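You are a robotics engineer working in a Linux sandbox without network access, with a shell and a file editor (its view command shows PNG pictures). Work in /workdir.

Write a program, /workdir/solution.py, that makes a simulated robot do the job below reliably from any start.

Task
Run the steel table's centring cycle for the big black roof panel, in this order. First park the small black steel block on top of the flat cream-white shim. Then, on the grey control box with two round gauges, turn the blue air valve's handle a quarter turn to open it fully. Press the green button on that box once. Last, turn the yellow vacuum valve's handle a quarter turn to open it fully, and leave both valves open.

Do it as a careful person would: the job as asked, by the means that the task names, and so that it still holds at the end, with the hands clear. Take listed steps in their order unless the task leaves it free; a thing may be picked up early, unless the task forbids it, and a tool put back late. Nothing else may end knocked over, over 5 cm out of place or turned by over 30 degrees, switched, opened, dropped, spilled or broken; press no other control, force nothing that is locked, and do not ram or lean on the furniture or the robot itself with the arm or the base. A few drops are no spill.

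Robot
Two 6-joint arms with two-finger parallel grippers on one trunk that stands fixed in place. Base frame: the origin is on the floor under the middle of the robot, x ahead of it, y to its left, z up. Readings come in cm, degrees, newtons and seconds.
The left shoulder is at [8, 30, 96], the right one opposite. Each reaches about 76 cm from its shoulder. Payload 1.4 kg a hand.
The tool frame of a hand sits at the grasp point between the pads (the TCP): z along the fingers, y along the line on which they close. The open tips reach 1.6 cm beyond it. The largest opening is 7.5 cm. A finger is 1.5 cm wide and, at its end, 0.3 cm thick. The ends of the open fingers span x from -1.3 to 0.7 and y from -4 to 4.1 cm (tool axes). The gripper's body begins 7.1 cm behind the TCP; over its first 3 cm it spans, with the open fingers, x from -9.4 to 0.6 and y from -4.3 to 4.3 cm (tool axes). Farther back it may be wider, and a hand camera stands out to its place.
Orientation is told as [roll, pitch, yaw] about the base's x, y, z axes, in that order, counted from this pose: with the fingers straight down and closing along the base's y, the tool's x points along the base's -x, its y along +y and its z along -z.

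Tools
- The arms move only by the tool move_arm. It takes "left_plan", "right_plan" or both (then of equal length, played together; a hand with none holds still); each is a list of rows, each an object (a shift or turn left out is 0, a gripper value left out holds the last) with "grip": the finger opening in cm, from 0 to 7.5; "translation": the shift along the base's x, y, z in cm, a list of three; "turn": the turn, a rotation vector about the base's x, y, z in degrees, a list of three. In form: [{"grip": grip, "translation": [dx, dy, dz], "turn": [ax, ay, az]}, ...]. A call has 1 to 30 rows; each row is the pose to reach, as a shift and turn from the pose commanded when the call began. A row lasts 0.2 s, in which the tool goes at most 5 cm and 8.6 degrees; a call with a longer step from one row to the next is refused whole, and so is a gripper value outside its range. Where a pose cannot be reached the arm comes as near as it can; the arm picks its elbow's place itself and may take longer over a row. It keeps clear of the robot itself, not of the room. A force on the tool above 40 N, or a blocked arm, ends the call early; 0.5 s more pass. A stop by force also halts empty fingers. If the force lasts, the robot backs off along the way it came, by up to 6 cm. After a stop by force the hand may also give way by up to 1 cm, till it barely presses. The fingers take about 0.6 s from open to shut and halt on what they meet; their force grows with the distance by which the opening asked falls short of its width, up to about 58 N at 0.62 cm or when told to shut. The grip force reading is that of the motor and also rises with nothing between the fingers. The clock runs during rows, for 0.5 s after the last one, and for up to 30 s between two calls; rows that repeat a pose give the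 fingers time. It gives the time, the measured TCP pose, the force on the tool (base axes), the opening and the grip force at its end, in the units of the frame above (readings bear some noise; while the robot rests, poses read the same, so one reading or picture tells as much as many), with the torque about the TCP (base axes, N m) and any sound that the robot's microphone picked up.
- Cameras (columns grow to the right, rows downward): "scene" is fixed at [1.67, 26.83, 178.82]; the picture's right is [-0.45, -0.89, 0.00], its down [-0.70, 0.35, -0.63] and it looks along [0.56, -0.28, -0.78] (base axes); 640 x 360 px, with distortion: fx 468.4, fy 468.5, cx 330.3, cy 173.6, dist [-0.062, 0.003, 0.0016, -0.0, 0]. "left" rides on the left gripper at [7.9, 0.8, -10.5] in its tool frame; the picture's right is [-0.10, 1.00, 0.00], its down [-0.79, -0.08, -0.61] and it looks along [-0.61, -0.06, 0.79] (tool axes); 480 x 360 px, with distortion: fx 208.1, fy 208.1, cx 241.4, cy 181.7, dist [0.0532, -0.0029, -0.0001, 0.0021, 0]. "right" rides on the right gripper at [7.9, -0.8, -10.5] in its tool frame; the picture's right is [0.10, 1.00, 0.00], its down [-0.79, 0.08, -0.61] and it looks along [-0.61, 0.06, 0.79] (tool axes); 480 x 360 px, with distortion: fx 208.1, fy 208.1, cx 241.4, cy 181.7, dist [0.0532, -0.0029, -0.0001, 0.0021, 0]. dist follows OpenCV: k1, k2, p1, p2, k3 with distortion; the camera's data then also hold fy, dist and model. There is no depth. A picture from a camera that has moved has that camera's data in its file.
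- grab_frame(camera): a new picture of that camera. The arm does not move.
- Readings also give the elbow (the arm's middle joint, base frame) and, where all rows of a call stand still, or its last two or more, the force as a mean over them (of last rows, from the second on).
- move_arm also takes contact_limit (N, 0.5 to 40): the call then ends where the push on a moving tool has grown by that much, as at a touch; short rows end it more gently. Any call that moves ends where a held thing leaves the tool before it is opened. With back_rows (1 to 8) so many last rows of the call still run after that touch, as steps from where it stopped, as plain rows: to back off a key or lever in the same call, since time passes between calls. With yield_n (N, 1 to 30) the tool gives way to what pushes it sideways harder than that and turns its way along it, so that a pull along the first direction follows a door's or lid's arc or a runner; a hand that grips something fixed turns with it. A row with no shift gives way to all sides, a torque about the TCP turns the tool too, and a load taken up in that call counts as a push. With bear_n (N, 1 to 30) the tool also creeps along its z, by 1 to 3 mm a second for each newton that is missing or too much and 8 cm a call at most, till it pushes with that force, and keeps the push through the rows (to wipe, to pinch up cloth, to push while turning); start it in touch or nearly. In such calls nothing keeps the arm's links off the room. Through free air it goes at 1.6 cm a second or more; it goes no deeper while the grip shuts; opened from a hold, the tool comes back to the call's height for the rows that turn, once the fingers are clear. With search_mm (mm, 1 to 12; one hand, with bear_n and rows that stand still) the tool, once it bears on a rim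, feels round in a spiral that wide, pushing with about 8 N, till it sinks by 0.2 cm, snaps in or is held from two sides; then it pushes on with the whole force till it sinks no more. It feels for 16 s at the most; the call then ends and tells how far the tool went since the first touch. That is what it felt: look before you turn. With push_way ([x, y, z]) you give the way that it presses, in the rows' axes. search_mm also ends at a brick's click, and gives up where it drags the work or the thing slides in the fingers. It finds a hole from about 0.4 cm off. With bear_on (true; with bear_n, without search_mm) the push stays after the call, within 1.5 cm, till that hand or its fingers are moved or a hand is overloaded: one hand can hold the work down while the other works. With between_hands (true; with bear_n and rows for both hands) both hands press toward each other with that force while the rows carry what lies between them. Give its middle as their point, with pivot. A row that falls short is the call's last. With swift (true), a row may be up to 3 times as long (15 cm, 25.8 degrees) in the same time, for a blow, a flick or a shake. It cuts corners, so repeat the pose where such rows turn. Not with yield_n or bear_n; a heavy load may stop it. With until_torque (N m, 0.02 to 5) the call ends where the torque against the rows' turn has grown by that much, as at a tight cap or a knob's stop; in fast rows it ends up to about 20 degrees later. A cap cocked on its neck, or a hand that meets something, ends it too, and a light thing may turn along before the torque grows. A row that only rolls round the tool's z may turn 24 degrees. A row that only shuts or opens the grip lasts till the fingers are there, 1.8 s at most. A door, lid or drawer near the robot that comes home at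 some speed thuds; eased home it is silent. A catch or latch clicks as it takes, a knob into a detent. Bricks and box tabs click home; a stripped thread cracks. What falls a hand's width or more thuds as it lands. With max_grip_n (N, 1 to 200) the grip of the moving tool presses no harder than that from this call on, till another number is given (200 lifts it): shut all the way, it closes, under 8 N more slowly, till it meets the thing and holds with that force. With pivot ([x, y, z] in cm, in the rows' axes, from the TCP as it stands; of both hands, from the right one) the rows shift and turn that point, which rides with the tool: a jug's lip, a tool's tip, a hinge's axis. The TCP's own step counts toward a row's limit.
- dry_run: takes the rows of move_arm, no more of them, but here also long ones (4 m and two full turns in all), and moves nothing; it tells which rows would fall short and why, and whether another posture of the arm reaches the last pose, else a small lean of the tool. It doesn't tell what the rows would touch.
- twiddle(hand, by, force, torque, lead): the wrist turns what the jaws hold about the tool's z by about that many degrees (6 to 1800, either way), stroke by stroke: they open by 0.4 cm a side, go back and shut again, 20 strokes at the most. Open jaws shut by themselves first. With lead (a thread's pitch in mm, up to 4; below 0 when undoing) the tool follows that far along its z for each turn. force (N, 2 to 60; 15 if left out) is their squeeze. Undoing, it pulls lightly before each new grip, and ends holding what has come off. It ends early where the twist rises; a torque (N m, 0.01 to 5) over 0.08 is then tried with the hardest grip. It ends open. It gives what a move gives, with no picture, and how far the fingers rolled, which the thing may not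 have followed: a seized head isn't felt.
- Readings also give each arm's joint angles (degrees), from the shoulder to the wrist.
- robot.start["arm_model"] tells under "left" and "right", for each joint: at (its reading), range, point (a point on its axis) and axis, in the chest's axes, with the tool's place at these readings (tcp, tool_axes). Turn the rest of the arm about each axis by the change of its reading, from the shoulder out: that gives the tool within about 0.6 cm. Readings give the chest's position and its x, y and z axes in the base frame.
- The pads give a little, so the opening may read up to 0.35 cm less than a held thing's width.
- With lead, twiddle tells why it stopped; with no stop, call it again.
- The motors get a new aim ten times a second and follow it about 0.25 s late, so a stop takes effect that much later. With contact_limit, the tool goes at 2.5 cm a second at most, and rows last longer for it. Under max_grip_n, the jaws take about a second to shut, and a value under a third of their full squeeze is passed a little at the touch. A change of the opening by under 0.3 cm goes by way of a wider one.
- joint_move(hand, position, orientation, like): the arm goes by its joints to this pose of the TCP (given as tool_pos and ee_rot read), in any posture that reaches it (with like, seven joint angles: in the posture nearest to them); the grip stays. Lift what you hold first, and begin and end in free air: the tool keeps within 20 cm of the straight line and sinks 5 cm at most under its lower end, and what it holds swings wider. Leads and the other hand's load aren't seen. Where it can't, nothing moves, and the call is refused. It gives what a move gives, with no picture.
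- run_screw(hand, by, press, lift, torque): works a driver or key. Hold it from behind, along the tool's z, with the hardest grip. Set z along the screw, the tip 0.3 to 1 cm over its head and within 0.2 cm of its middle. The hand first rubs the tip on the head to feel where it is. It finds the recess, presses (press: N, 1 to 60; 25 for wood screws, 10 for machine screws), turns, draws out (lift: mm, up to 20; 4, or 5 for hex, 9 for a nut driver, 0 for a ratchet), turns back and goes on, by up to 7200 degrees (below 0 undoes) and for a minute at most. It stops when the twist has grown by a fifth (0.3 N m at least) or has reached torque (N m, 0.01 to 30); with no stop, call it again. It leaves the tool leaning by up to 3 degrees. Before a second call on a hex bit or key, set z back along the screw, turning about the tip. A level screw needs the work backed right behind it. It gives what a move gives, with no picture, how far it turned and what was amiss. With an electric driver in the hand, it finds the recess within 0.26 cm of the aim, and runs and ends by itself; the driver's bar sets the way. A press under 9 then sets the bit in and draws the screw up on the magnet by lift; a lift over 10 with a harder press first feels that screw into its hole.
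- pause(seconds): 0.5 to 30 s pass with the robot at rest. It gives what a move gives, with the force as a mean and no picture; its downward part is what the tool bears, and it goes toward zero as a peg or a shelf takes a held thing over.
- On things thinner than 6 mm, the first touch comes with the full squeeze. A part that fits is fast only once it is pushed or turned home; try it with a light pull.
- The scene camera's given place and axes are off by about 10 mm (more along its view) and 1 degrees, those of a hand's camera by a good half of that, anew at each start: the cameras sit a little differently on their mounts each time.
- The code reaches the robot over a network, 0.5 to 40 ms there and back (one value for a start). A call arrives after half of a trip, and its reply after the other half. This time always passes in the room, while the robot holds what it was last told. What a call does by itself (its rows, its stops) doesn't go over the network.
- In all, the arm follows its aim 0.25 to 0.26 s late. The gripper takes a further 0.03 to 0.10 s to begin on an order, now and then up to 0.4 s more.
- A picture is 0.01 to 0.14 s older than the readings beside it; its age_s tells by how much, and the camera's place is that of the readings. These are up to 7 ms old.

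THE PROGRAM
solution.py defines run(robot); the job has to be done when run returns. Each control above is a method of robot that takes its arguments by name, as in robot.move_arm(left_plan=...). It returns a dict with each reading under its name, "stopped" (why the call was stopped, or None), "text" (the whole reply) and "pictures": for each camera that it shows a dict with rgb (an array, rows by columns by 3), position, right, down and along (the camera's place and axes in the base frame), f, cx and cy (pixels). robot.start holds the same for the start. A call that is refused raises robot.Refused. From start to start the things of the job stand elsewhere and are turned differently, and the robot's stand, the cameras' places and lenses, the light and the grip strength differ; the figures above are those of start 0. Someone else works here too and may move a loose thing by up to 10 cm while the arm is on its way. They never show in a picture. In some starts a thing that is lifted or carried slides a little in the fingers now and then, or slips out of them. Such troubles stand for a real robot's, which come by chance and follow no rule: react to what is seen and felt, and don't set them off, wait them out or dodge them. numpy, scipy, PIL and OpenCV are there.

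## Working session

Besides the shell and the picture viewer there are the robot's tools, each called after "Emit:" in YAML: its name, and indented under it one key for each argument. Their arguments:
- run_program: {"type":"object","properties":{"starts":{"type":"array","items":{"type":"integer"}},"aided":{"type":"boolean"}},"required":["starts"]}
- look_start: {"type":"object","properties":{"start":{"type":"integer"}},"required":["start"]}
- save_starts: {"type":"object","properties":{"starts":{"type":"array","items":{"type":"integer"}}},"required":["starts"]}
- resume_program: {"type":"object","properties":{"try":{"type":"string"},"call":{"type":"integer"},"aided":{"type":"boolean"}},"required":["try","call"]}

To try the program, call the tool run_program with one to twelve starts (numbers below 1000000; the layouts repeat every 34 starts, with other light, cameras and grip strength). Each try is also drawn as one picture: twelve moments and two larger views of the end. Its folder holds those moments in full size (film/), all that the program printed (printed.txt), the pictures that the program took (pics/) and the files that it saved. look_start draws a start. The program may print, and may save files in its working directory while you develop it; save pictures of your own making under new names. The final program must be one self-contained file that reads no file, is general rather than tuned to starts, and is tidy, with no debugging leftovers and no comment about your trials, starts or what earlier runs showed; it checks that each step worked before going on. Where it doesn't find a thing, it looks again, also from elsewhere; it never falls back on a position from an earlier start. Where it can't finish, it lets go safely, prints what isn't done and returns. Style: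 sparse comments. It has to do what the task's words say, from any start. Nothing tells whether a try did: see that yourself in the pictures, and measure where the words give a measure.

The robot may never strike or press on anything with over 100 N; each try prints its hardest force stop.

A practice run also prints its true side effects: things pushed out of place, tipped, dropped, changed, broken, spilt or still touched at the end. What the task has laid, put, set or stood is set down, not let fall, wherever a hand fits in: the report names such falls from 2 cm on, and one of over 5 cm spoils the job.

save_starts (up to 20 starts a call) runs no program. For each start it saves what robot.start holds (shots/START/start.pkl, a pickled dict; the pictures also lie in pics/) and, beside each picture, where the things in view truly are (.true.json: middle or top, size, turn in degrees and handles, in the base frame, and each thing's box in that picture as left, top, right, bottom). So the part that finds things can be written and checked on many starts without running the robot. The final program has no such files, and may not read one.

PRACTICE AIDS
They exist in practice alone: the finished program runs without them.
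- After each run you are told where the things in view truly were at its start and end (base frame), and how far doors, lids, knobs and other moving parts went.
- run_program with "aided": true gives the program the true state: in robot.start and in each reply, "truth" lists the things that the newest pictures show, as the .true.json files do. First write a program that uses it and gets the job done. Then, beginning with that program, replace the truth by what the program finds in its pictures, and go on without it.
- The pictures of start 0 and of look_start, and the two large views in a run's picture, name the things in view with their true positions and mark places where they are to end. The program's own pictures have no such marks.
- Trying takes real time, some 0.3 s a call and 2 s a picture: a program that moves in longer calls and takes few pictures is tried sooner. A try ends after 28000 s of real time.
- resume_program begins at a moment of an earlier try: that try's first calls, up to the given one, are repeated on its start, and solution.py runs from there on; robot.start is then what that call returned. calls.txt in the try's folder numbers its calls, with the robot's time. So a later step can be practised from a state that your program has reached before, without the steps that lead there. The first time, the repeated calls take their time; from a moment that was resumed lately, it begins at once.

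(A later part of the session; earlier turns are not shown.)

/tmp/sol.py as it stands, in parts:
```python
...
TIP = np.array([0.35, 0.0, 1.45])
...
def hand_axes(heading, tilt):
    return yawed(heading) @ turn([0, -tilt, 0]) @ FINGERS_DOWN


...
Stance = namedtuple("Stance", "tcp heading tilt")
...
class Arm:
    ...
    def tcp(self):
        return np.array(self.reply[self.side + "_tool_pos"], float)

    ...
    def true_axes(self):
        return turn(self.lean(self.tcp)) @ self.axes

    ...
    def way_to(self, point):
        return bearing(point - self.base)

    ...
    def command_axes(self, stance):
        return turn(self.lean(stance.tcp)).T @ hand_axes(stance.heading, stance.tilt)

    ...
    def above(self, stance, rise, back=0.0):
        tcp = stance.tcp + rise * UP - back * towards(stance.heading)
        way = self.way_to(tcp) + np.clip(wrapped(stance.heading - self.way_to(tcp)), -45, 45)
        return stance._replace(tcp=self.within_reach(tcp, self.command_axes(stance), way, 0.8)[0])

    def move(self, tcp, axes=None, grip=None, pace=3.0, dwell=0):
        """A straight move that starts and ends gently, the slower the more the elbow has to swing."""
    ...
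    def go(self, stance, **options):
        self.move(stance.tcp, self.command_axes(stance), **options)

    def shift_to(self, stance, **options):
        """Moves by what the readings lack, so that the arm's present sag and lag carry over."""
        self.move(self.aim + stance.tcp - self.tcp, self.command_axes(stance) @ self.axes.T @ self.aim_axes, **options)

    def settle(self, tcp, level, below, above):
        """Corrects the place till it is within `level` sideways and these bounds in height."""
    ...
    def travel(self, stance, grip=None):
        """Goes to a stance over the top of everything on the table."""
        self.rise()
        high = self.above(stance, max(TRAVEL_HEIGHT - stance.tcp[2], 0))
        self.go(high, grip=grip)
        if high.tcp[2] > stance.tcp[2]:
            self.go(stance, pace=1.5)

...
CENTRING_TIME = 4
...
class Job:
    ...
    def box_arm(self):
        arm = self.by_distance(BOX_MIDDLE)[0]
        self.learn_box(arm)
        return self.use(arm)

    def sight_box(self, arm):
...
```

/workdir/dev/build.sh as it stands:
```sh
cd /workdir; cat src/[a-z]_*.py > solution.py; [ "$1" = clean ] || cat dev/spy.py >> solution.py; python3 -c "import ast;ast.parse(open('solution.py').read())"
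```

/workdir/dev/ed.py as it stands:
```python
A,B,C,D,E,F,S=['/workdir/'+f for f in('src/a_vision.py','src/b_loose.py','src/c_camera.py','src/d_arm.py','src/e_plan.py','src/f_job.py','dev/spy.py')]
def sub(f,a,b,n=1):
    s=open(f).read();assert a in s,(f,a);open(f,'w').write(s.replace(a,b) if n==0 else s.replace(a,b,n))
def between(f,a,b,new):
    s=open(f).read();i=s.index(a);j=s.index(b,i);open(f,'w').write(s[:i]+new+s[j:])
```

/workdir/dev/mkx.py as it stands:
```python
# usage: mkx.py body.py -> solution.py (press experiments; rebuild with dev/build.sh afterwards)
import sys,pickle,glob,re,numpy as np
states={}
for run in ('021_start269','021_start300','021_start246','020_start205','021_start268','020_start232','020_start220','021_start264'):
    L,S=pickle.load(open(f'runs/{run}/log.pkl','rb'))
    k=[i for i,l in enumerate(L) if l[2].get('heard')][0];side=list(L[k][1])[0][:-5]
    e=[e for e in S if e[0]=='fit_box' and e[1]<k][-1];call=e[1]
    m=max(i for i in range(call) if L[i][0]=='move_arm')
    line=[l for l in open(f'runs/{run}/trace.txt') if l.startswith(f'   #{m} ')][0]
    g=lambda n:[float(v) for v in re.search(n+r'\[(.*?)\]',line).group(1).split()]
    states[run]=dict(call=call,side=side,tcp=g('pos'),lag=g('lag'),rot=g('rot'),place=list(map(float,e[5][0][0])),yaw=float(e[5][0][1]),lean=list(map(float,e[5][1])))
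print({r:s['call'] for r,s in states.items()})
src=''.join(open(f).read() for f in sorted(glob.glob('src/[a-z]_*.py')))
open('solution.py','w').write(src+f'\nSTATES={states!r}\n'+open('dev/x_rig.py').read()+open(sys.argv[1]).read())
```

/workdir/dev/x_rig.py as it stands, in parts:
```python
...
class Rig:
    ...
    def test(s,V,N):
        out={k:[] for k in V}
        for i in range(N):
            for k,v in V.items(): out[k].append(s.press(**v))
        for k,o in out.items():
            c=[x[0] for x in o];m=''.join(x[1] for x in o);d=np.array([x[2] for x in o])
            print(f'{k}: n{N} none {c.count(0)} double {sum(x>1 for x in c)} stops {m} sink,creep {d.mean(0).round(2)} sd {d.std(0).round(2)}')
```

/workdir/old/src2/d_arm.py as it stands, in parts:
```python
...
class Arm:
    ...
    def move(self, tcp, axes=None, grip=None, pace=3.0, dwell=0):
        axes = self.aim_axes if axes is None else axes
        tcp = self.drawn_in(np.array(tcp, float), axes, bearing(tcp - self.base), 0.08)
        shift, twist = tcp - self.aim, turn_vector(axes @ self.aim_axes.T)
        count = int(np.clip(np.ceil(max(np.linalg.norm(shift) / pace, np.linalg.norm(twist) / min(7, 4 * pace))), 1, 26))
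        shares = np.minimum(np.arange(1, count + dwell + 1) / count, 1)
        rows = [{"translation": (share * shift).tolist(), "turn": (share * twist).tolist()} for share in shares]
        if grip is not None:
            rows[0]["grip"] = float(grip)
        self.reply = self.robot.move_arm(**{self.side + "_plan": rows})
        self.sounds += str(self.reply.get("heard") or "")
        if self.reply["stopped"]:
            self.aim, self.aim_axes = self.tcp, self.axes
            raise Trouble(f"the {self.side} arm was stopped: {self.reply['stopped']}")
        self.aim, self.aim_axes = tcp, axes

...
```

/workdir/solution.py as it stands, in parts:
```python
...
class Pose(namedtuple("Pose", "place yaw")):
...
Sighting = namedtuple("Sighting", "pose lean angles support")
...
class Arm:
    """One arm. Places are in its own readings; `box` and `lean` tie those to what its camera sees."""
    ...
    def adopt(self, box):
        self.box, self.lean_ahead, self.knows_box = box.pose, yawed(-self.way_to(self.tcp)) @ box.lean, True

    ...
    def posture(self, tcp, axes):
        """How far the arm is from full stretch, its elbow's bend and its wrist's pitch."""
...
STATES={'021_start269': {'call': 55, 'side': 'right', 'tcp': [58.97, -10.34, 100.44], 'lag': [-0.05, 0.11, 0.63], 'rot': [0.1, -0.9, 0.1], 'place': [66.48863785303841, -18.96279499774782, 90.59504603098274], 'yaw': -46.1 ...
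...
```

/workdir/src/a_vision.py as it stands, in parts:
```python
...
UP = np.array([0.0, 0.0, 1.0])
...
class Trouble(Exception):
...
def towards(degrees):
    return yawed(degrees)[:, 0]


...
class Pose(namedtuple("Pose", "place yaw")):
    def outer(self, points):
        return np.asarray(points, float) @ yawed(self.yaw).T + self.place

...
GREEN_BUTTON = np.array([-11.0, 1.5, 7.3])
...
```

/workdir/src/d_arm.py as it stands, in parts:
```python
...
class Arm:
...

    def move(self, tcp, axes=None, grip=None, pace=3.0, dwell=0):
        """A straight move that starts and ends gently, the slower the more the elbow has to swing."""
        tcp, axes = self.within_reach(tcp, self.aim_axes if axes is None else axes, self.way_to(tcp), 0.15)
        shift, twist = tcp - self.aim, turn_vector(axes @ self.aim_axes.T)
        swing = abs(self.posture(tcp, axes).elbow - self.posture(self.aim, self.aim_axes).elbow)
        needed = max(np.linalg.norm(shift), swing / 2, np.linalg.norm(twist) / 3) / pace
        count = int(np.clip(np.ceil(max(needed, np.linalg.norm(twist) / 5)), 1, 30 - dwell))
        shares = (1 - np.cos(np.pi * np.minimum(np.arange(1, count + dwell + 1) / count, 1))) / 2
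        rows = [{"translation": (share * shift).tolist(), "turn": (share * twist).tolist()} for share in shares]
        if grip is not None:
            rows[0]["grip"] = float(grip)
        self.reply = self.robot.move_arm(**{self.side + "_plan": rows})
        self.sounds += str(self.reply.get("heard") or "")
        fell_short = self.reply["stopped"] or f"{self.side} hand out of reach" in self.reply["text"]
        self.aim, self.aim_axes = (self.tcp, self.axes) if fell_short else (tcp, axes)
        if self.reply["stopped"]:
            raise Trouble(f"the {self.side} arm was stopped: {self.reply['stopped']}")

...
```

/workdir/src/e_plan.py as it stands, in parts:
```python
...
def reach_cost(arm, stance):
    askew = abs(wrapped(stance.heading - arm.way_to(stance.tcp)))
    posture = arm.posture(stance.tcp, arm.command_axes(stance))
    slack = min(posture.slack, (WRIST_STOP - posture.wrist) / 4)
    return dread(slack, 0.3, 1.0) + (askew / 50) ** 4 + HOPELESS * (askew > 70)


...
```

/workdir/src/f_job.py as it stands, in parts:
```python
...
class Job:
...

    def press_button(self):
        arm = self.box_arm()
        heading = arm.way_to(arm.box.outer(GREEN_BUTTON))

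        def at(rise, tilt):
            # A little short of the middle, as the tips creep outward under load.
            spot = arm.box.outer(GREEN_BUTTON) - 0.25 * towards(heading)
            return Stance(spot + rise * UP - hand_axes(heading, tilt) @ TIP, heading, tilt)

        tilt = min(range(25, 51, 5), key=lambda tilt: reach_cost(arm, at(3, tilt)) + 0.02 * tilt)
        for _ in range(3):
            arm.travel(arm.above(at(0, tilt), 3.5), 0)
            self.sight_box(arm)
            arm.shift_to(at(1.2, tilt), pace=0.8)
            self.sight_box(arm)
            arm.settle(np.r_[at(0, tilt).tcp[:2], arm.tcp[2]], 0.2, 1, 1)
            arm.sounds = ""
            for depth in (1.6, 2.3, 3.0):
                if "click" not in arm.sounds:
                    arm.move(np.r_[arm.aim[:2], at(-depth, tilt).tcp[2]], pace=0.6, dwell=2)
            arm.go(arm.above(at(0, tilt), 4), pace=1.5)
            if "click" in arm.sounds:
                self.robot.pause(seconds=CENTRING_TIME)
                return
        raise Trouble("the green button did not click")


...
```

```bash
cd /workdir && cat > dev/b3.py <<'E'
def run(robot):
    V={'T30 sw5 da-1.1 D2.6':dict(T=30,sw=5,a=.3,da=-1.1,D=2.6),
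       'T30 sw4.5 da-.6 D2.4':dict(T=30,sw=4.5,a=.2,da=-.6,D=2.4),
       'T30 sw4 da-.3 D2.2':dict(T=30,sw=4,a=.1,da=-.3,D=2.2),
       'T36 sw5 da-.9 D2.6':dict(T=36,sw=5,a=.3,da=-.9,D=2.6)}
    Rig(robot).test(V,45)
E
python3 dev/mkx.py dev/b3.py; grep -n "GREEN_BUTTON\|BUTTONS\|^TIP\|FRONT_EDGE" src/*.py
```

```text
{'021_start269': 55, '021_start300': 59, '021_start246': 60, '020_start205': 60, '021_start268': 79, '020_start232': 65, '020_start220': 64, '021_start264': 59}
src/a_vision.py:86:GREEN_BUTTON = np.array([-11.0, 1.5, 7.3])
src/c_camera.py:7:TIP = np.array([0.35, 0.0, 1.45])
src/c_camera.py:8:FRONT_EDGE = np.array([-1.3, 0.0, 1.2])
src/e_plan.py:9:BUTTONS = [Obstacle(GREEN_BUTTON - [0, 5 * k, 0], 1.3, GREEN_BUTTON[2]) for k in range(3)]
src/e_plan.py:96:        cost = max(stance_cost(arm, pushing(arm, valve, heading, tilt, angle, run_up), 0, BUTTONS)
src/e_plan.py:107:    offset = np.r_[(axes @ FRONT_EDGE)[:2], (axes @ TIP)[2]]
src/f_job.py:392:            edge = arm.box.inner(arm.tcp + hand_axes(heading, tilt) @ FRONT_EDGE) - [0, valve.y, 0]
src/f_job.py:433:        heading = arm.way_to(arm.box.outer(GREEN_BUTTON))
src/f_job.py:437:            spot = arm.box.outer(GREEN_BUTTON) - 0.25 * towards(heading)
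```

Emit:
resume_program:
  try: "021_start246"
  call: 60

```text
start 246: the program ran to its end; ended at 1384 s after 720 calls; force stops 0; side effects: none; picture: runs/036_start246/film.png
truly, at the start (base frame, cm): setting block middle [54.8, 2.6, 91.2], turned -96.0 degrees; nylon shim middle [55.8, 10.0, 90.4], turned 66.0 degrees; air valve middle [63.6, 28.5, 98.7], turned to 0.0 degrees (shut 0.0, open 90.0); green centre button middle [54.5, 30.0, 96.9], slid to -0.0 (shut 0.0, open 0.4); vacuum valve middle [63.6, 19.0, 98.7], turned to 0.0 degrees (shut 0.0, open 90.0); red release button middle [54.5, 25.0, 96.9], slid to -0.0 (shut 0.0, open 0.4); white feed button middle [54.5, 20.0, 96.9], slid to -0.0 (shut 0.0, open 0.4); gauge needle middle [72.4, 29.6, 98.0], turned to 0.0 degrees (shut 0.0, open 270.0); gauge needle middle [72.4, 18.6, 98.0], turned to 0.0 degrees (shut 0.0, open 270.0); brass air union middle [74.5, -3.0, 90.9], turned 0.0 degrees
truly, at the end (base frame, cm): setting block middle [56.0, 10.1, 92.0], turned -124.0 degrees; nylon shim middle [55.9, 10.1, 90.4], turned 66.0 degrees; air valve middle [65.5, 26.6, 98.7], turned to 90.0 degrees (shut 0.0, open 90.0); green centre button middle [54.5, 30.0, 96.9], slid to -0.0 (shut 0.0, open 0.4); vacuum valve middle [63.6, 19.0, 98.7], turned to 0.0 degrees (shut 0.0, open 90.0); red release button middle [54.5, 25.0, 96.9], slid to -0.0 (shut 0.0, open 0.4); white feed button middle [54.5, 20.0, 96.9], slid to -0.0 (shut 0.0, open 0.4); gauge needle middle [72.7, 28.2, 98.0], turned to 247.5 degrees (shut 0.0, open 270.0); gauge needle middle [72.4, 18.6, 98.0], turned to 0.0 degrees (shut 0.0, open 270.0); brass air union middle [74.5, -3.0, 90.9],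 turned 0.0 degrees
truly, parts that move: air valve turns from 0 (shut) to 90 (open) degrees: 0 at the start, 0 to 90 on the way, 90 at the end; green centre button slides from 0 (shut) to 4 (open) mm: -0 at the start, -0 to 4 on the way, -0 at the end; vacuum valve turns from 0 (shut) to 90 (open) degrees: 0 at the start, 0 to 0 on the way, 0 at the end; red release button slides from 0 (shut) to 4 (open) mm: -0 at the start, -0 to -0 on the way, -0 at the end; white feed button slides from 0 (shut) to 4 (open) mm: -0 at the start, -0 to -0 on the way, -0 at the end; gauge needle turns from 0 (shut) to 270 (open) degrees: 0 at the start, 0 to 247.5 on the way, 247.5 at the end; gauge needle turns from 0 (shut) to 270 (open) degrees: 0 at the start, 0 to 0 on the way, 0 at the end; centring pusher slides from 0 (shut) to 45 (open) mm: 0 at the start, 0 to 0 on the way, 0 at the end
T30 sw5 da-1.1 D2.6: n45 none 0 double 0 stops  sink,creep [ 0.27 -0.24] sd [0.02 0.06]
T30 sw4.5 da-.6 D2.4: n45 none 0 double 0 stops  sink,creep [ 0.27 -0.13] sd [0.02 0.06]
T30 sw4 da-.3 D2.2: n45 none 0 double 0 stops  sink,creep [ 0.26 -0.05] sd [0.02 0.05]
T36 sw5 da-.9 D2.6: n45 none 0 double 0 stops  sink,creep [ 0.31 -0.2 ] sd [0.02 0.06]
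```

```bash
cd /workdir && mkdir -p old/src6 && cp src/*.py old/src6/ && python3 - <<'E'
import sys;sys.path[:0]=['dev']
from ed import *
sub(D,'''    def move(self, tcp, axes=None, grip=None, pace=3.0, dwell=0):
        """A straight move that starts and ends gently, the slower the more the elbow has to swing."""''','''    def move(self, tcp, axes=None, grip=None, pace=3.0, dwell=0, eased=True):
        """A straight move, the slower the more the elbow has to swing."""''')
sub(D,'''        shares = (1 - np.cos(np.pi * np.minimum(np.arange(1, count + dwell + 1) / count, 1))) / 2
''','''        shares = np.minimum(np.arange(1, count + dwell + 1) / count, 1)
        if eased:
            shares = (1 - np.cos(np.pi * shares)) / 2
''')
s=open(F).read()
a=s.index('    def press_button(self):');b=s.index('\n\ndef run(robot):')
s=s[:a]+'''    def stroke_button(self, arm, depth):
        """One stroke with the shut fingers; says whether the button clicked."""
        heading = arm.way_to(arm.box.outer(GREEN_BUTTON))

        def at(rise, tilt, ahead=0.3):
            spot = arm.box.outer(GREEN_BUTTON) + ahead * towards(heading) + rise * UP
            return Stance(spot - hand_axes(heading, tilt) @ TIP, heading, tilt)

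        tilt = min(range(30, 51, 5), key=lambda tilt: reach_cost(arm, at(3, tilt)) + 0.02 * tilt)
        arm.travel(arm.above(at(0, tilt), 3.5), 0)
        self.sight_box(arm)
        arm.shift_to(at(1.1, tilt), pace=0.8)
        self.sight_box(arm)
        # The soft wrist gives outward under load; drawing back and nodding down keeps the tips from skidding.
        start, end = at(1.1, tilt), at(-depth, tilt - 5, -0.7)
        arm.settle(np.r_[start.tcp[:2], arm.tcp[2]], 0.2, 1, 1)
        arm.sounds = ""
        with contextlib.suppress(Trouble):
            arm.move(np.r_[(arm.aim + end.tcp - start.tcp)[:2], end.tcp[2]],
                     arm.command_axes(end) @ arm.command_axes(start).T @ arm.aim_axes, pace=0.37, eased=False)
        arm.go(arm.above(at(0, tilt), 4), pace=1.5)
        return "click" in arm.sounds

    def press_button(self):
        arm = self.box_arm()
        if not any(self.stroke_button(arm, depth) for depth in (2.6, 3.0, 3.4)):
            raise Trouble("the green button did not click")
        self.robot.pause(seconds=CENTRING_TIME)
'''+s[b:]
open(F,'w').write(s)
E
head -30 src/a_vision.py; cat src/e_plan.py
```

```text
"""Runs the table's centring cycle: block onto shim, air valve, green button, vacuum valve."""
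import copy
import itertools
from collections import namedtuple

import cv2
import numpy as np
from scipy.ndimage import gaussian_filter1d, map_coordinates, maximum_filter
from scipy.spatial.transform import Rotation

UP = np.array([0.0, 0.0, 1.0])
TABLE = 90.0


class Trouble(Exception):
    pass


# Geometry, in cm and degrees

def turn(vector):
    return Rotation.from_rotvec(np.radians(vector)).as_matrix()


def turn_vector(matrix):
    return np.degrees(Rotation.from_matrix(matrix).as_rotvec())


def yawed(degrees):
    c, s = np.cos(np.radians(degrees)), np.sin(np.radians(degrees))


# Planning. A hold is the block's foot in the tool frame, its yaw from the hand's heading, and the hand's tilt.

Hold = namedtuple("Hold", "foot yaw tilt")
Obstacle = namedtuple("Obstacle", "place radius height")
HOPELESS = 40.0
PUSH_RADIUS, PUSH_HEIGHT = 3.8, 7.5
BUTTONS = [Obstacle(GREEN_BUTTON - [0, 5 * k, 0], 1.3, GREEN_BUTTON[2]) for k in range(3)]
HAND_EDGES = [(0, 1), (0, 2), (1, 3), (2, 4), (3, 5), (4, 6), (6, 7), (7, 8), (5, 8), (5, 6)]
FINGER_SHELL = np.vstack([np.linspace(FINGER[a], FINGER[b], 4) for a, b in HAND_EDGES])
HAND_BODY = bar((10, 8.6, 3), 0, (-4.4, 0, -8.6))[:8]
CAMERA_BODY = np.vstack([bar((2.3, 3.8, 2.3), 0, (8.7, 0, -11.5))[:8], [(5, 0, -11.5)]])


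def dread(gap, least, scale):
    return 3 * np.exp(-max(gap - least, -1) / scale) + HOPELESS * (gap < least)


def gap_to(points, solid):
    return np.maximum(solid[0] - points, points - solid[1]).max(1).min()


def hand_points(arm, stance, opening):
    """The fingers, the gripper's body and last the camera, in the box's frame."""
    points = np.vstack(both_fingers(FINGER_SHELL, opening) + [HAND_BODY, CAMERA_BODY])
    return arm.box.inner(stance.tcp + points @ hand_axes(stance.heading, stance.tilt).T)


def reach_cost(arm, stance):
    askew = abs(wrapped(stance.heading - arm.way_to(stance.tcp)))
    posture = arm.posture(stance.tcp, arm.command_axes(stance))
    slack = min(posture.slack, (WRIST_STOP - posture.wrist) / 4)
    return dread(slack, 0.3, 1.0) + (askew / 50) ** 4 + HOPELESS * (askew > 70)


def stance_cost(arm, stance, opening, obstacles):
    cost = reach_cost(arm, stance)
    if cost < HOPELESS:
        points = hand_points(arm, stance, opening)
        cost += dread(gap_to(points, BOX_BODY), 0.1, 0.5) + dread(points[-len(CAMERA_BODY):, 2].min(), 0.2, 0.5)
        for place, radius, height in obstacles:
            gap = np.maximum(np.linalg.norm((points - place)[:, :2], axis=1) - radius, points[:, 2] - height).min()
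            cost += 1.5 * np.exp(-max(gap, -1) / 0.7)
    return cost


def width_between(hold):
    yaw = np.radians(hold.yaw)
    return abs(BLOCK.size[0] * np.sin(yaw)) + abs(BLOCK.size[1] * np.cos(yaw))


def room_for(hold):
    return min(width_between(hold) + 2.0, WIDE_OPEN)


def holding(hold, foot, heading, extra_tilt=0):
    """The stance that has the block's foot at a place."""
    tilt = hold.tilt + extra_tilt
    return Stance(foot - hand_axes(heading, tilt) @ hold.foot, heading, tilt)


def holds(higher):
    """Holds and their costs. A block on the shim is taken higher up, so that the fingers miss the shim."""
    for yaw, tilt, (ahead, tips) in itertools.product((0, 90), (30, 35, 40, 44, 47, 50, 52), ((0.2, 0.5), (0.9, 0.7))):
        axes = hand_axes(0, tilt)
        yield Hold(axes.T @ [ahead, 0, (axes @ TIP)[2] - tips - higher], yaw, tilt), 0.02 * (tilt - 30) + 0.6 * ahead + yaw / 300


def best_pick(arm, hold, block, obstacles):
    """(cost, heading from the block's yaw); a hand a little askew turns the block as it closes."""
    options = []
    for side, askew in itertools.product((0, 180), (0, -7, 7, -14, 14, -21, 21)):
        stance = holding(hold, block.place, block.yaw - hold.yaw + side + askew)
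        opening = room_for(hold._replace(yaw=hold.yaw - askew / 2))
        options.append((stance_cost(arm, stance, opening, obstacles) + (askew / 10) ** 2, side + askew - hold.yaw))
    return min(options)


def best_place(arm, hold, target, obstacles, lengthwise=1.0):
    """(cost, heading from the target's yaw, extra tilt); the block had best lie along the shim."""
    options = []
    for across, extra in itertools.product(range(-180, 180, 6), (0, 3)):
        heading = target.yaw + across - hold.yaw
        if abs(wrapped(heading - arm.way_to(target.place))) < 75:
            cost = stance_cost(arm, holding(hold, target.place, heading, extra), room_for(hold), obstacles)
            options.append((cost + 0.3 * extra + lengthwise * 0.025 * abs(wrapped(across, 180)), across - hold.yaw, extra))
    return min(options)


def best_push(arm, valve):
    """Heading and tilt with which the shut fingers can sweep a handle round, pushing with their side or front."""
    radial = arm.way_to(arm.box.outer([0, valve.y, 0]))
    options = []
    for heading, tilt in itertools.product(radial + np.arange(-45, 21, 5), range(36, 57, 2)):
        cost = max(stance_cost(arm, pushing(arm, valve, heading, tilt, angle, run_up), 0, BUTTONS)
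                   for angle, run_up in ((-10, 2.4), (20, 0), (60, 0), (100, 0)))
        backwards = max(abs(wrapped(arm.box.yaw - 90 - heading)) - 85, 0)
        cost += 0.05 * (tilt - 36) + 0.15 * max(tilt - 46, 0) + (backwards / 25) ** 2 + 0.003 * abs(heading - radial)
        options.append((cost, heading, tilt))
    return min(options)


def pushing(arm, valve, heading, tilt, angle, run_up=0.0):
    """The stance with the fingers' front edge at an angle round a valve, or a run-up short of that."""
    axes = hand_axes(heading, tilt)
    offset = np.r_[(axes @ FRONT_EDGE)[:2], (axes @ TIP)[2]]
    edge = arm.box.outer([0, valve.y, PUSH_HEIGHT] - PUSH_RADIUS * towards(angle))
    # Going backwards, the slanted fingers would ride up on the handle.
    way = heading + max(wrapped(arm.box.yaw - 90 + angle - heading), -90)
    return Stance(edge - offset - run_up * towards(way), heading, tilt)
```

```bash
cd /workdir && python3 - <<'E'
import sys;sys.path[:0]=['dev']
from ed import *
sub(A,'import copy\n','import contextlib\nimport copy\n')
sub(F,'''        tilt = min(range(30, 51, 5), key=lambda tilt: reach_cost(arm, at(3, tilt)) + 0.02 * tilt)
''','''        tilt = min(range(30, 51, 5), key=lambda tilt: reach_cost(arm, at(3, tilt)) + reach_cost(arm, at(0, tilt - 5, -0.7)) + 0.04 * tilt)
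''')
E
cat > dev/b4.py <<'E'
def run(robot):
    r=Rig(robot);arm=r.arm;job=Job.__new__(Job);job.robot=robot;box=arm.box;out=[]
    job.sight_box=lambda arm:None
    arm.travel=lambda st,grip=None:arm.go(st,grip=grip,pace=1.2)
    mv=arm.move;rec={}
    def move(*a,**k):
        q=arm.tcp+arm.true_axes@TIP;t0=np.degrees(np.arccos(-arm.true_axes[2,2]));c0=arm.reply['clock']
        try: mv(*a,**k)
        finally:
            if k.get('eased') is False:
                tip=arm.tcp+arm.true_axes@TIP
                rec.update(stop=bool(arm.reply['stopped']),v=[(arm.box.outer(GREEN_BUTTON)-tip)[2],(tip-q)@towards(r.way),t0,np.degrees(np.arccos(-arm.true_axes[2,2])),np.linalg.norm(arm.reply[arm.side+'_force']),arm.reply['clock']-c0])
    arm.move=move
    for i in range(50):
        arm.box=box._replace(place=box.place+np.r_[r.rng.uniform(-.25,.25,2),r.rng.uniform(-.3,.3)])
        job.stroke_button(arm,2.6);out.append((arm.sounds.count('click'),rec['stop'],rec['v']))
    c=[o[0] for o in out];d=np.array([o[2] for o in out])
    print('n',len(c),'none',c.count(0),'double',sum(x>1 for x in c),'stops',sum(o[1] for o in out),'sink,creep,t0,t1,F,secs',d.mean(0).round(2),d.std(0).round(2))
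E
python3 dev/mkx.py dev/b4.py
```

```text
{'021_start269': 55, '021_start300': 59, '021_start246': 60, '020_start205': 60, '021_start268': 79, '020_start232': 65, '020_start220': 64, '021_start264': 59}
```

Emit:
resume_program:
  try: "021_start300"
  call: 59

```text
start 300: the program ran to its end; ended at 485 s after 202 calls; force stops 0; side effects: none; picture: runs/037_start300/film.png
truly, at the start (base frame, cm): setting block middle [35.2, -50.2, 91.2], turned -176.0 degrees; nylon shim middle [51.5, -38.5, 90.4], turned -160.0 degrees; air valve middle [65.2, -17.8, 98.7], turned to 0.0 degrees (shut 0.0, open 90.0); green centre button middle [59.8, -10.3, 96.9], slid to -0.0 (shut 0.0, open 0.4); vacuum valve middle [58.4, -24.5, 98.7], turned to 0.0 degrees (shut 0.0, open 90.0); brass air union middle [40.0, -47.7, 90.9], turned -45.0 degrees; centring pusher middle [40.6, -72.1, 94.3], slid to 0.0 (shut 0.0, open 4.5)
truly, at the end (base frame, cm): setting block middle [51.4, -38.6, 92.0], turned -161.0 degrees; nylon shim middle [51.6, -38.5, 90.4], turned -160.0 degrees; air valve middle [65.2, -20.4, 98.7], turned to 90.0 degrees (shut 0.0, open 90.0); green centre button middle [59.8, -10.3, 96.9], slid to -0.0 (shut 0.0, open 0.4); vacuum valve middle [58.4, -24.5, 98.7], turned to 0.0 degrees (shut 0.0, open 90.0); red release button middle [56.2, -13.8, 96.9], slid to -0.0 (shut 0.0, open 0.4); brass air union middle [40.0, -47.7, 90.9], turned -45.0 degrees
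truly, parts that move: air valve turns from 0 (shut) to 90 (open) degrees: 0 at the start, 0 to 90 on the way, 90 at the end; green centre button slides from 0 (shut) to 4 (open) mm: -0 at the start, -0 to 4 on the way, -0 at the end; vacuum valve turns from 0 (shut) to 90 (open) degrees: 0 at the start, 0 to 0 on the way, 0 at the end; centring pusher slides from 0 (shut) to 45 (open) mm: 0 at the start, 0 to 0 on the way, 0 at the end; white feed button slides from 0 (shut) to 4 (open) mm: -0 at the start, -0 to -0 on the way, -0 at the end; red release button slides from 0 (shut) to 4 (open) mm: -0 at the start, -0 to -0 on the way, -0 at the end
n 50 none 0 double 2 stops 0 sink,creep,t0,t1,F,secs [ 0.12 -0.05 49.72 49.4   6.37  2.81] [0.15 0.11 0.36 0.57 1.98 0.23]
```

Emit:
resume_program:
  try: "021_start269"
  call: 55

```text
start 269: the program ran to its end; ended at 471 s after 202 calls; force stops 0; side effects: none; picture: runs/038_start269/film.png
truly, at the start (base frame, cm): setting block middle [46.2, -39.1, 91.2], turned -133.0 degrees; nylon shim middle [52.9, -42.3, 90.4], turned -49.0 degrees; air valve middle [65.2, -17.8, 98.7], turned to 0.0 degrees (shut 0.0, open 90.0); green centre button middle [59.8, -10.3, 96.9], slid to -0.0 (shut 0.0, open 0.4); vacuum valve middle [58.4, -24.5, 98.7], turned to 0.0 degrees (shut 0.0, open 90.0); centring pusher middle [40.6, -72.1, 94.3], slid to 0.0 (shut 0.0, open 4.5); brass air union middle [57.2, -54.3, 90.9], turned -45.0 degrees
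truly, at the end (base frame, cm): setting block middle [52.7, -42.7, 92.0], turned -68.0 degrees; nylon shim middle [52.9, -42.2, 90.4], turned -49.0 degrees; air valve middle [65.2, -20.4, 98.7], turned to 90.0 degrees (shut 0.0, open 90.0); green centre button middle [59.8, -10.3, 96.9], slid to -0.0 (shut 0.0, open 0.4); vacuum valve middle [58.4, -24.5, 98.7], turned to 0.0 degrees (shut 0.0, open 90.0); red release button middle [56.2, -13.8, 96.9], slid to -0.0 (shut 0.0, open 0.4); white feed button middle [52.7, -17.3, 96.9], slid to -0.0 (shut 0.0, open 0.4); gauge needle middle [71.3, -24.4, 98.0], turned to 247.5 degrees (shut 0.0, open 270.0)
truly, parts that move: air valve turns from 0 (shut) to 90 (open) degrees: 0 at the start, 0 to 90 on the way, 90 at the end; green centre button slides from 0 (shut) to 4 (open) mm: -0 at the start, -0 to 4 on the way, -0 at the end; vacuum valve turns from 0 (shut) to 90 (open) degrees: 0 at the start, 0 to 0 on the way, 0 at the end; centring pusher slides from 0 (shut) to 45 (open) mm: 0 at the start, 0 to 0 on the way, 0 at the end; red release button slides from 0 (shut) to 4 (open) mm: -0 at the start, -0 to -0 on the way, -0 at the end; white feed button slides from 0 (shut) to 4 (open) mm: -0 at the start, -0 to -0 on the way, -0 at the end; gauge needle turns from 0 (shut) to 270 (open) degrees: 247.5 at the start, 247.5 to 247.5 on the way, 247.5 at the end
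n 50 none 1 double 1 stops 0 sink,creep,t0,t1,F,secs [ 0.08 -0.11 44.95 44.46  5.16  2.51] [0.14 0.11 1.48 1.32 1.94 0.27]
```

Emit:
resume_program:
  try: "020_start205"
  call: 60

```text
start 205: the program ran to its end; ended at 466 s after 206 calls; force stops 0; side effects: none; picture: runs/039_start205/film.png
truly, at the start (base frame, cm): setting block middle [57.3, -17.5, 91.2], turned 36.0 degrees; nylon shim middle [56.3, -4.3, 90.4], turned 40.0 degrees; air valve middle [58.6, 23.5, 98.7], turned to 0.0 degrees (shut 0.0, open 90.0); green centre button middle [49.5, 25.0, 96.9], slid to -0.0 (shut 0.0, open 0.4); vacuum valve middle [58.6, 14.0, 98.7], turned to 0.0 degrees (shut 0.0, open 90.0); red release button middle [49.5, 20.0, 96.9], slid to -0.0 (shut 0.0, open 0.4); white feed button middle [49.5, 15.0, 96.9], slid to -0.0 (shut 0.0, open 0.4); centring pusher middle [79.7, -32.3, 94.3], slid to 0.0 (shut 0.0, open 4.5); gauge needle middle [67.4, 13.6, 98.0], turned to 0.0 degrees (shut 0.0, open 270.0); brass air union middle [74.7, -8.0, 90.9], turned 0.0 degrees
truly, at the end (base frame, cm): setting block middle [56.3, -4.1, 92.0], turned 40.0 degrees; nylon shim middle [56.4, -4.2, 90.4], turned 40.0 degrees; air valve middle [60.5, 21.6, 98.7], turned to 90.0 degrees (shut 0.0, open 90.0); green centre button middle [49.5, 25.0, 96.9], slid to -0.0 (shut 0.0, open 0.4); vacuum valve middle [58.6, 14.0, 98.7], turned to 0.0 degrees (shut 0.0, open 90.0); red release button middle [49.5, 20.0, 96.9], slid to -0.0 (shut 0.0, open 0.4); white feed button middle [49.5, 15.0, 96.9], slid to -0.0 (shut 0.0, open 0.4); gauge needle middle [67.4, 13.6, 98.0], turned to 0.0 degrees (shut 0.0, open 270.0); brass air union middle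 [74.7, -8.0, 90.9], turned 0.0 degrees
truly, parts that move: air valve turns from 0 (shut) to 90 (open) degrees: 0 at the start, 0 to 90 on the way, 90 at the end; green centre button slides from 0 (shut) to 4 (open) mm: -0 at the start, -0 to 4 on the way, -0 at the end; vacuum valve turns from 0 (shut) to 90 (open) degrees: 0 at the start, 0 to 0 on the way, 0 at the end; red release button slides from 0 (shut) to 4 (open) mm: -0 at the start, -0 to -0 on the way, -0 at the end; white feed button slides from 0 (shut) to 4 (open) mm: -0 at the start, -0 to -0 on the way, -0 at the end; centring pusher slides from 0 (shut) to 45 (open) mm: 0 at the start, 0 to 0 on the way, 0 at the end; gauge needle turns from 0 (shut) to 270 (open) degrees: 0 at the start, 0 to 0 on the way, 0 at the end
n 50 none 0 double 0 stops 0 sink,creep,t0,t1,F,secs [ 0.18 -0.16 29.87 29.31  8.33  2.71] [0.16 0.1  0.25 0.46 1.16 0.17]
```

```bash
cd /workdir && cat > /tmp/s.py <<'E'
import re,numpy as np
src=open('solution.py').read()
g={};exec(src,g);globals().update(g)
for run,st in STATES.items():
    a=Arm.__new__(Arm);a.side=st['side'];a.base=np.array([6.0, 30.0 if a.side == "left" else -30.0, 96.0])
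    a.reply={a.side+'_tool_pos':st['tcp']};a.adopt(Sighting(Pose(np.array(st['place']),st['yaw']),np.array(st['lean']),0,0))
    h=a.way_to(a.box.outer(GREEN_BUTTON))
    def at(rise,tilt,ahead=.3):
        spot=a.box.outer(GREEN_BUTTON)+ahead*towards(h)+rise*UP
        return Stance(spot-hand_axes(h,tilt)@TIP,h,tilt)
    print(run,a.lean_ahead.round(1),[(t,)+tuple(round(a.posture(s.tcp,a.command_axes(s)).slack,1) for s in (at(3,t),at(1.1,t),at(-2.6,t-5,-.7),at(0,t))) for t in (30,35,40,45,50)])
E
python3 /tmp/s.py | sed 's/np.float64//g'
```

```text
021_start269 [-1.9  2.2 -0.2] [(30, (-3.0), (-2.1), (-1.6), (-1.5)), (35, (-0.8), (0.2), (0.6), (0.7)), (40, (1.5), (2.5), (2.9), (3.0)), (45, (3.7), (4.7), (5.1), (5.3)), (50, (6.0), (6.9), (7.4), (7.5))]
021_start300 [ 3.3 -3.3 -3.3] [(30, (-4.8), (-3.9), (-3.6), (-3.4)), (35, (-2.6), (-1.7), (-1.3), (-1.2)), (40, (-0.4), (0.6), (0.9), (1.1)), (45, (1.9), (2.8), (3.2), (3.4)), (50, (4.2), (5.1), (5.4), (5.6))]
021_start246 [ 1.1 -0.9 -2.4] [(30, (3.5), (4.6), (5.3), (5.2)), (35, (5.7), (6.8), (7.4), (7.4)), (40, (7.9), (9.0), (9.7), (9.6)), (45, (10.1), (11.3), (11.9), (11.9)), (50, (12.4), (13.5), (14.2), (14.2))]
020_start205 [-0.7  4.9 -0.4] [(30, (8.6), (9.9), (10.8), (10.6)), (35, (10.8), (12.1), (13.0), (12.8)), (40, (13.0), (14.3), (15.2), (15.0)), (45, (15.3), (16.6), (17.4), (17.3)), (50, (17.5), (18.8), (19.7), (19.5))]
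021_start268 [ 0.3  1.  -1.1] [(30, (3.9), (5.0), (5.7), (5.6)), (35, (6.0), (7.2), (7.9), (7.8)), (40, (8.3), (9.4), (10.1), (10.1)), (45, (10.5), (11.7), (12.3), (12.3)), (50, (12.8), (13.9), (14.6), (14.6))]
020_start232 [ 3.4 -3.6 -4.4] [(30, (-4.9), (-4.0), (-3.6), (-3.5)), (35, (-2.7), (-1.7), (-1.4), (-1.2)), (40, (-0.4), (0.5), (0.8), (1.0)), (45, (1.8), (2.8), (3.1), (3.3)), (50, (4.1), (5.0), (5.3), (5.5))]
020_start220 [ 0.6  0.7 -2.9] [(30, (7.6), (8.8), (9.7), (9.5)), (35, (9.8), (11.0), (11.9), (11.7)), (40, (12.0), (13.2), (14.1), (13.9)), (45, (14.2), (15.5), (16.3), (16.2)), (50, (16.4), (17.7), (18.6), (18.4))]
021_start264 [-1.1  3.4  1.1] [(30, (12.2), (13.5), (14.7), (14.3)), (35, (14.3), (15.6), (16.8), (16.4)), (40, (16.4), (17.8), (19.0), (18.6)), (45, (18.6), (20.0), (21.2), (20.8)), (50, (20.8), (22.3), (23.4), (23.1))]
```

```bash
cd /workdir && cat > dev/b5.py <<'E'
def run(robot):
    V={'T43 sw5 da-1.1 D2.7':dict(T=43,sw=5,a=.3,da=-1.1,D=2.7),
       'T43 sw5 a.55 da-1.3 D2.8':dict(T=43,sw=5,a=.55,da=-1.3,D=2.8),
       'T48 sw5 da-1.5 D3.0':dict(T=48,sw=5,a=.4,da=-1.5,D=3.0),
       'T43 sw5 da-1.1 D2.7 slow':dict(T=43,sw=5,a=.3,da=-1.1,D=2.7,pace=.2)}
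    Rig(robot).test(V,70)
E
python3 dev/mkx.py dev/b5.py
```

```text
{'021_start269': 55, '021_start300': 59, '021_start246': 60, '020_start205': 60, '021_start268': 79, '020_start232': 65, '020_start220': 64, '021_start264': 59}
```

Emit:
resume_program:
  try: "021_start300"
  call: 59

```text
start 300: the program ran to its end; ended at 2423 s after 1122 calls; force stops 1, the hardest at 40 N; side effects: none; picture: runs/040_start300/film.png
truly, at the start (base frame, cm): setting block middle [35.2, -50.2, 91.2], turned -176.0 degrees; nylon shim middle [51.5, -38.5, 90.4], turned -160.0 degrees; air valve middle [65.2, -17.8, 98.7], turned to 0.0 degrees (shut 0.0, open 90.0); green centre button middle [59.8, -10.3, 96.9], slid to -0.0 (shut 0.0, open 0.4); vacuum valve middle [58.4, -24.5, 98.7], turned to 0.0 degrees (shut 0.0, open 90.0); brass air union middle [40.0, -47.7, 90.9], turned -45.0 degrees; centring pusher middle [40.6, -72.1, 94.3], slid to 0.0 (shut 0.0, open 4.5)
truly, at the end (base frame, cm): setting block middle [51.4, -38.6, 92.0], turned -161.0 degrees; nylon shim middle [51.6, -38.5, 90.4], turned -160.0 degrees; air valve middle [65.2, -20.4, 98.7], turned to 90.0 degrees (shut 0.0, open 90.0); green centre button middle [59.8, -10.3, 96.9], slid to -0.0 (shut 0.0, open 0.4); vacuum valve middle [58.4, -24.5, 98.7], turned to 0.0 degrees (shut 0.0, open 90.0); red release button middle [56.2, -13.8, 96.9], slid to -0.0 (shut 0.0, open 0.4); white feed button middle [52.7, -17.3, 96.9], slid to -0.0 (shut 0.0, open 0.4); brass air union middle [40.0, -47.7, 90.9], turned -45.0 degrees
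truly, parts that move: air valve turns from 0 (shut) to 90 (open) degrees: 0 at the start, 0 to 90 on the way, 90 at the end; green centre button slides from 0 (shut) to 4 (open) mm: -0 at the start, -0 to 4 on the way, -0 at the end; vacuum valve turns from 0 (shut) to 90 (open) degrees: 0 at the start, 0 to 0 on the way, 0 at the end; centring pusher slides from 0 (shut) to 45 (open) mm: 0 at the start, 0 to 0 on the way, 0 at the end; red release button slides from 0 (shut) to 4 (open) mm: -0 at the start, -0 to -0 on the way, -0 at the end; white feed button slides from 0 (shut) to 4 (open) mm: -0 at the start, -0 to -0 on the way, -0 at the end
T43 sw5 da-1.1 D2.7: n70 none 0 double 2 stops ! sink,creep [0.06 0.01] sd [0.04 0.09]
T43 sw5 a.55 da-1.3 D2.8: n70 none 0 double 0 stops  sink,creep [ 0.07 -0.08] sd [0.02 0.08]
T48 sw5 da-1.5 D3.0: n70 none 0 double 1 stops  sink,creep [ 0.2  -0.07] sd [0.02 0.1 ]
T43 sw5 da-1.1 D2.7 slow: n70 none 0 double 1 stops  sink,creep [ 0.01 -0.05] sd [0.02 0.08]
```

```bash
cd /workdir && python3 - <<'E'
import sys;sys.path[:0]=['dev']
from ed import *
sub(F,'def at(rise, tilt, ahead=0.3):','def at(rise, tilt, ahead=0.45):')
sub(F,'''        tilt = min(range(30, 51, 5), key=lambda tilt: reach_cost(arm, at(3, tilt)) + reach_cost(arm, at(0, tilt - 5, -0.7)) + 0.04 * tilt)
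''','''        tilt = min(range(30, 53, 2), key=lambda tilt: reach_cost(arm, at(1.1, tilt)) + 0.08 * tilt)
''')
sub(F,'at(-depth, tilt - 5, -0.7)','at(-depth, tilt - 5, -0.85)')
sub(F,'(2.6, 3.0, 3.4)','(2.8, 3.2, 3.6)')
E
sed -i 's/range(50)/range(90)/; s/stroke_button(arm,2.6)/stroke_button(arm,2.8)/' dev/b4.py; python3 dev/mkx.py dev/b4.py
```

```text
{'021_start269': 55, '021_start300': 59, '021_start246': 60, '020_start205': 60, '021_start268': 79, '020_start232': 65, '020_start220': 64, '021_start264': 59}
```

Emit:
resume_program:
  try: "021_start268"
  call: 79

```text
start 268: the program ran to its end; ended at 816 s after 369 calls; force stops 0; side effects: none; picture: runs/041_start268/film.png
truly, at the start (base frame, cm): setting block middle [65.6, 0.1, 91.2], turned 176.0 degrees; nylon shim middle [57.5, 0.4, 90.4], turned -97.0 degrees; air valve middle [63.6, 23.5, 98.7], turned to 0.0 degrees (shut 0.0, open 90.0); green centre button middle [54.5, 25.0, 96.9], slid to -0.0 (shut 0.0, open 0.4); vacuum valve middle [63.6, 14.0, 98.7], turned to 0.0 degrees (shut 0.0, open 90.0); red release button middle [54.5, 20.0, 96.9], slid to -0.0 (shut 0.0, open 0.4); white feed button middle [54.5, 15.0, 96.9], slid to -0.0 (shut 0.0, open 0.4); brass air union middle [63.3, -8.0, 90.9], turned 0.0 degrees; gauge needle middle [72.4, 24.6, 98.0], turned to 0.0 degrees (shut 0.0, open 270.0); gauge needle middle [72.4, 13.6, 98.0], turned to 0.0 degrees (shut 0.0, open 270.0)
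truly, at the end (base frame, cm): setting block middle [57.5, 0.5, 92.0], turned 96.0 degrees; nylon shim middle [58.6, 0.7, 90.4], turned -105.0 degrees; air valve middle [65.5, 21.6, 98.7], turned to 90.0 degrees (shut 0.0, open 90.0); green centre button middle [54.5, 25.0, 96.9], slid to -0.0 (shut 0.0, open 0.4); vacuum valve middle [63.6, 14.0, 98.7], turned to 0.0 degrees (shut 0.0, open 90.0); red release button middle [54.5, 20.0, 96.9], slid to -0.0 (shut 0.0, open 0.4); white feed button middle [54.5, 15.0, 96.9], slid to -0.0 (shut 0.0, open 0.4); gauge needle middle [72.7, 23.2, 98.0], turned to 247.5 degrees (shut 0.0, open 270.0); gauge needle middle [72.4, 13.6, 98.0], turned to 0.0 degrees (shut 0.0, open 270.0); brass air union middle [63.3, -8.0, 90.9], turned 0.0 degrees
truly, parts that move: air valve turns from 0 (shut) to 90 (open) degrees: 0 at the start, 0 to 90 on the way, 90 at the end; green centre button slides from 0 (shut) to 4 (open) mm: -0 at the start, -0 to 4 on the way, -0 at the end; vacuum valve turns from 0 (shut) to 90 (open) degrees: 0 at the start, 0 to 0 on the way, 0 at the end; red release button slides from 0 (shut) to 4 (open) mm: -0 at the start, -0 to -0 on the way, -0 at the end; white feed button slides from 0 (shut) to 4 (open) mm: -0 at the start, -0 to -0 on the way, -0 at the end; gauge needle turns from 0 (shut) to 270 (open) degrees: 0 at the start, 0 to 247.5 on the way, 247.5 at the end; gauge needle turns from 0 (shut) to 270 (open) degrees: 0 at the start, 0 to 0 on the way, 0 at the end; centring pusher slides from 0 (shut) to 45 (open) mm: 0 at the start, 0 to 0 on the way, 0 at the end
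n 90 none 0 double 0 stops 0 sink,creep,t0,t1,F,secs [ 0.33 -0.18 29.54 29.6   7.91  2.78] [0.15 0.12 0.38 0.52 1.72 0.22]
```

Emit:
resume_program:
  try: "021_start264"
  call: 59

```text
start 264: the program ran to its end; ended at 723 s after 368 calls; force stops 0; side effects: none; picture: runs/042_start264/film.png
truly, at the start (base frame, cm): setting block middle [51.6, -23.1, 91.2], turned 41.0 degrees; nylon shim middle [48.4, -1.3, 90.4], turned 58.0 degrees; air valve middle [53.6, 28.5, 98.7], turned to 0.0 degrees (shut 0.0, open 90.0); green centre button middle [44.5, 30.0, 96.9], slid to -0.0 (shut 0.0, open 0.4); vacuum valve middle [53.6, 19.0, 98.7], turned to 0.0 degrees (shut 0.0, open 90.0); red release button middle [44.5, 25.0, 96.9], slid to -0.0 (shut 0.0, open 0.4); white feed button middle [44.5, 20.0, 96.9], slid to -0.0 (shut 0.0, open 0.4); brass air union middle [57.0, -17.3, 90.9], turned 0.0 degrees; gauge needle middle [62.4, 18.6, 98.0], turned to 0.0 degrees (shut 0.0, open 270.0); centring pusher middle [74.7, -27.3, 94.3], slid to 0.0 (shut 0.0, open 4.5)
truly, at the end (base frame, cm): setting block middle [48.2, -1.3, 92.0], turned 59.0 degrees; nylon shim middle [48.5, -1.2, 90.4], turned 58.0 degrees; air valve middle [55.5, 26.6, 98.7], turned to 90.0 degrees (shut 0.0, open 90.0); green centre button middle [44.5, 30.0, 96.9], slid to -0.0 (shut 0.0, open 0.4); vacuum valve middle [53.6, 19.0, 98.7], turned to 0.0 degrees (shut 0.0, open 90.0); red release button middle [44.5, 25.0, 96.9], slid to -0.0 (shut 0.0, open 0.4); white feed button middle [44.5, 20.0, 96.9], slid to -0.0 (shut 0.0, open 0.4); gauge needle middle [62.7, 28.2, 98.0], turned to 247.5 degrees (shut 0.0, open 270.0); gauge needle middle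 [62.4, 18.6, 98.0], turned to 0.0 degrees (shut 0.0, open 270.0); brass air union middle [57.0, -17.3, 90.9], turned 0.0 degrees
truly, parts that move: air valve turns from 0 (shut) to 90 (open) degrees: 0 at the start, 0 to 90 on the way, 90 at the end; green centre button slides from 0 (shut) to 4 (open) mm: -0 at the start, -0 to 4 on the way, -0 at the end; vacuum valve turns from 0 (shut) to 90 (open) degrees: 0 at the start, 0 to 0 on the way, 0 at the end; red release button slides from 0 (shut) to 4 (open) mm: -0 at the start, -0 to -0 on the way, -0 at the end; white feed button slides from 0 (shut) to 4 (open) mm: -0 at the start, -0 to -0 on the way, -0 at the end; gauge needle turns from 0 (shut) to 270 (open) degrees: 0 at the start, 0 to 0 on the way, 0 at the end; centring pusher slides from 0 (shut) to 45 (open) mm: 0 at the start, 0 to 0 on the way, 0 at the end; gauge needle turns from 0 (shut) to 270 (open) degrees: 247.5 at the start, 247.5 to 247.5 on the way, 247.5 at the end
n 90 none 0 double 0 stops 0 sink,creep,t0,t1,F,secs [ 0.18 -0.19 29.56 29.51  9.55  2.64] [0.15 0.11 0.34 0.45 1.17 0.14]
```

Emit:
resume_program:
  try: "020_start232"
  call: 65

```text
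start 232: the program ran to its end; ended at 797 s after 361 calls; force stops 0; side effects: none; picture: runs/043_start232/film.png
truly, at the start (base frame, cm): setting block middle [35.2, -50.2, 91.2], turned -176.0 degrees; nylon shim middle [51.5, -38.5, 90.4], turned -160.0 degrees; air valve middle [65.2, -17.8, 98.7], turned to 0.0 degrees (shut 0.0, open 90.0); green centre button middle [59.8, -10.3, 96.9], slid to -0.0 (shut 0.0, open 0.4); vacuum valve middle [58.4, -24.5, 98.7], turned to 0.0 degrees (shut 0.0, open 90.0); brass air union middle [40.0, -47.7, 90.9], turned -45.0 degrees; centring pusher middle [40.6, -72.1, 94.3], slid to 0.0 (shut 0.0, open 4.5)
truly, at the end (base frame, cm): setting block middle [51.2, -38.6, 92.0], turned -160.0 degrees; nylon shim middle [51.6, -38.5, 90.4], turned -160.0 degrees; air valve middle [64.8, -18.3, 98.7], turned to 20.7 degrees (shut 0.0, open 90.0); green centre button middle [59.8, -10.3, 96.9], slid to -0.0 (shut 0.0, open 0.4); vacuum valve middle [58.4, -24.5, 98.7], turned to 0.0 degrees (shut 0.0, open 90.0); red release button middle [56.2, -13.8, 96.9], slid to -0.0 (shut 0.0, open 0.4); white feed button middle [52.7, -17.3, 96.9], slid to -0.0 (shut 0.0, open 0.4); gauge needle middle [72.1, -23.1, 98.0], turned to 0.0 degrees (shut 0.0, open 270.0); brass air union middle [40.0, -47.7, 90.9], turned -45.0 degrees
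truly, parts that move: air valve turns from 0 (shut) to 90 (open) degrees: 0 at the start, 0 to 20.7 on the way, 20.7 at the end; green centre button slides from 0 (shut) to 4 (open) mm: -0 at the start, -0 to 4 on the way, -0 at the end; vacuum valve turns from 0 (shut) to 90 (open) degrees: 0 at the start, 0 to 0 on the way, 0 at the end; centring pusher slides from 0 (shut) to 45 (open) mm: 0 at the start, 0 to 0 on the way, 0 at the end; white feed button slides from 0 (shut) to 4 (open) mm: -0 at the start, -0 to -0 on the way, -0 at the end; red release button slides from 0 (shut) to 4 (open) mm: -0 at the start, -0 to -0 on the way, -0 at the end; gauge needle turns from 0 (shut) to 270 (open) degrees: 0 at the start, 0 to 0 on the way, 0 at the end
n 90 none 34 double 1 stops 0 sink,creep,t0,t1,F,secs [ 1.67 -0.86 41.71 39.07  4.97  2.84] [0.17 0.09 0.33 0.49 2.44 0.25]
```

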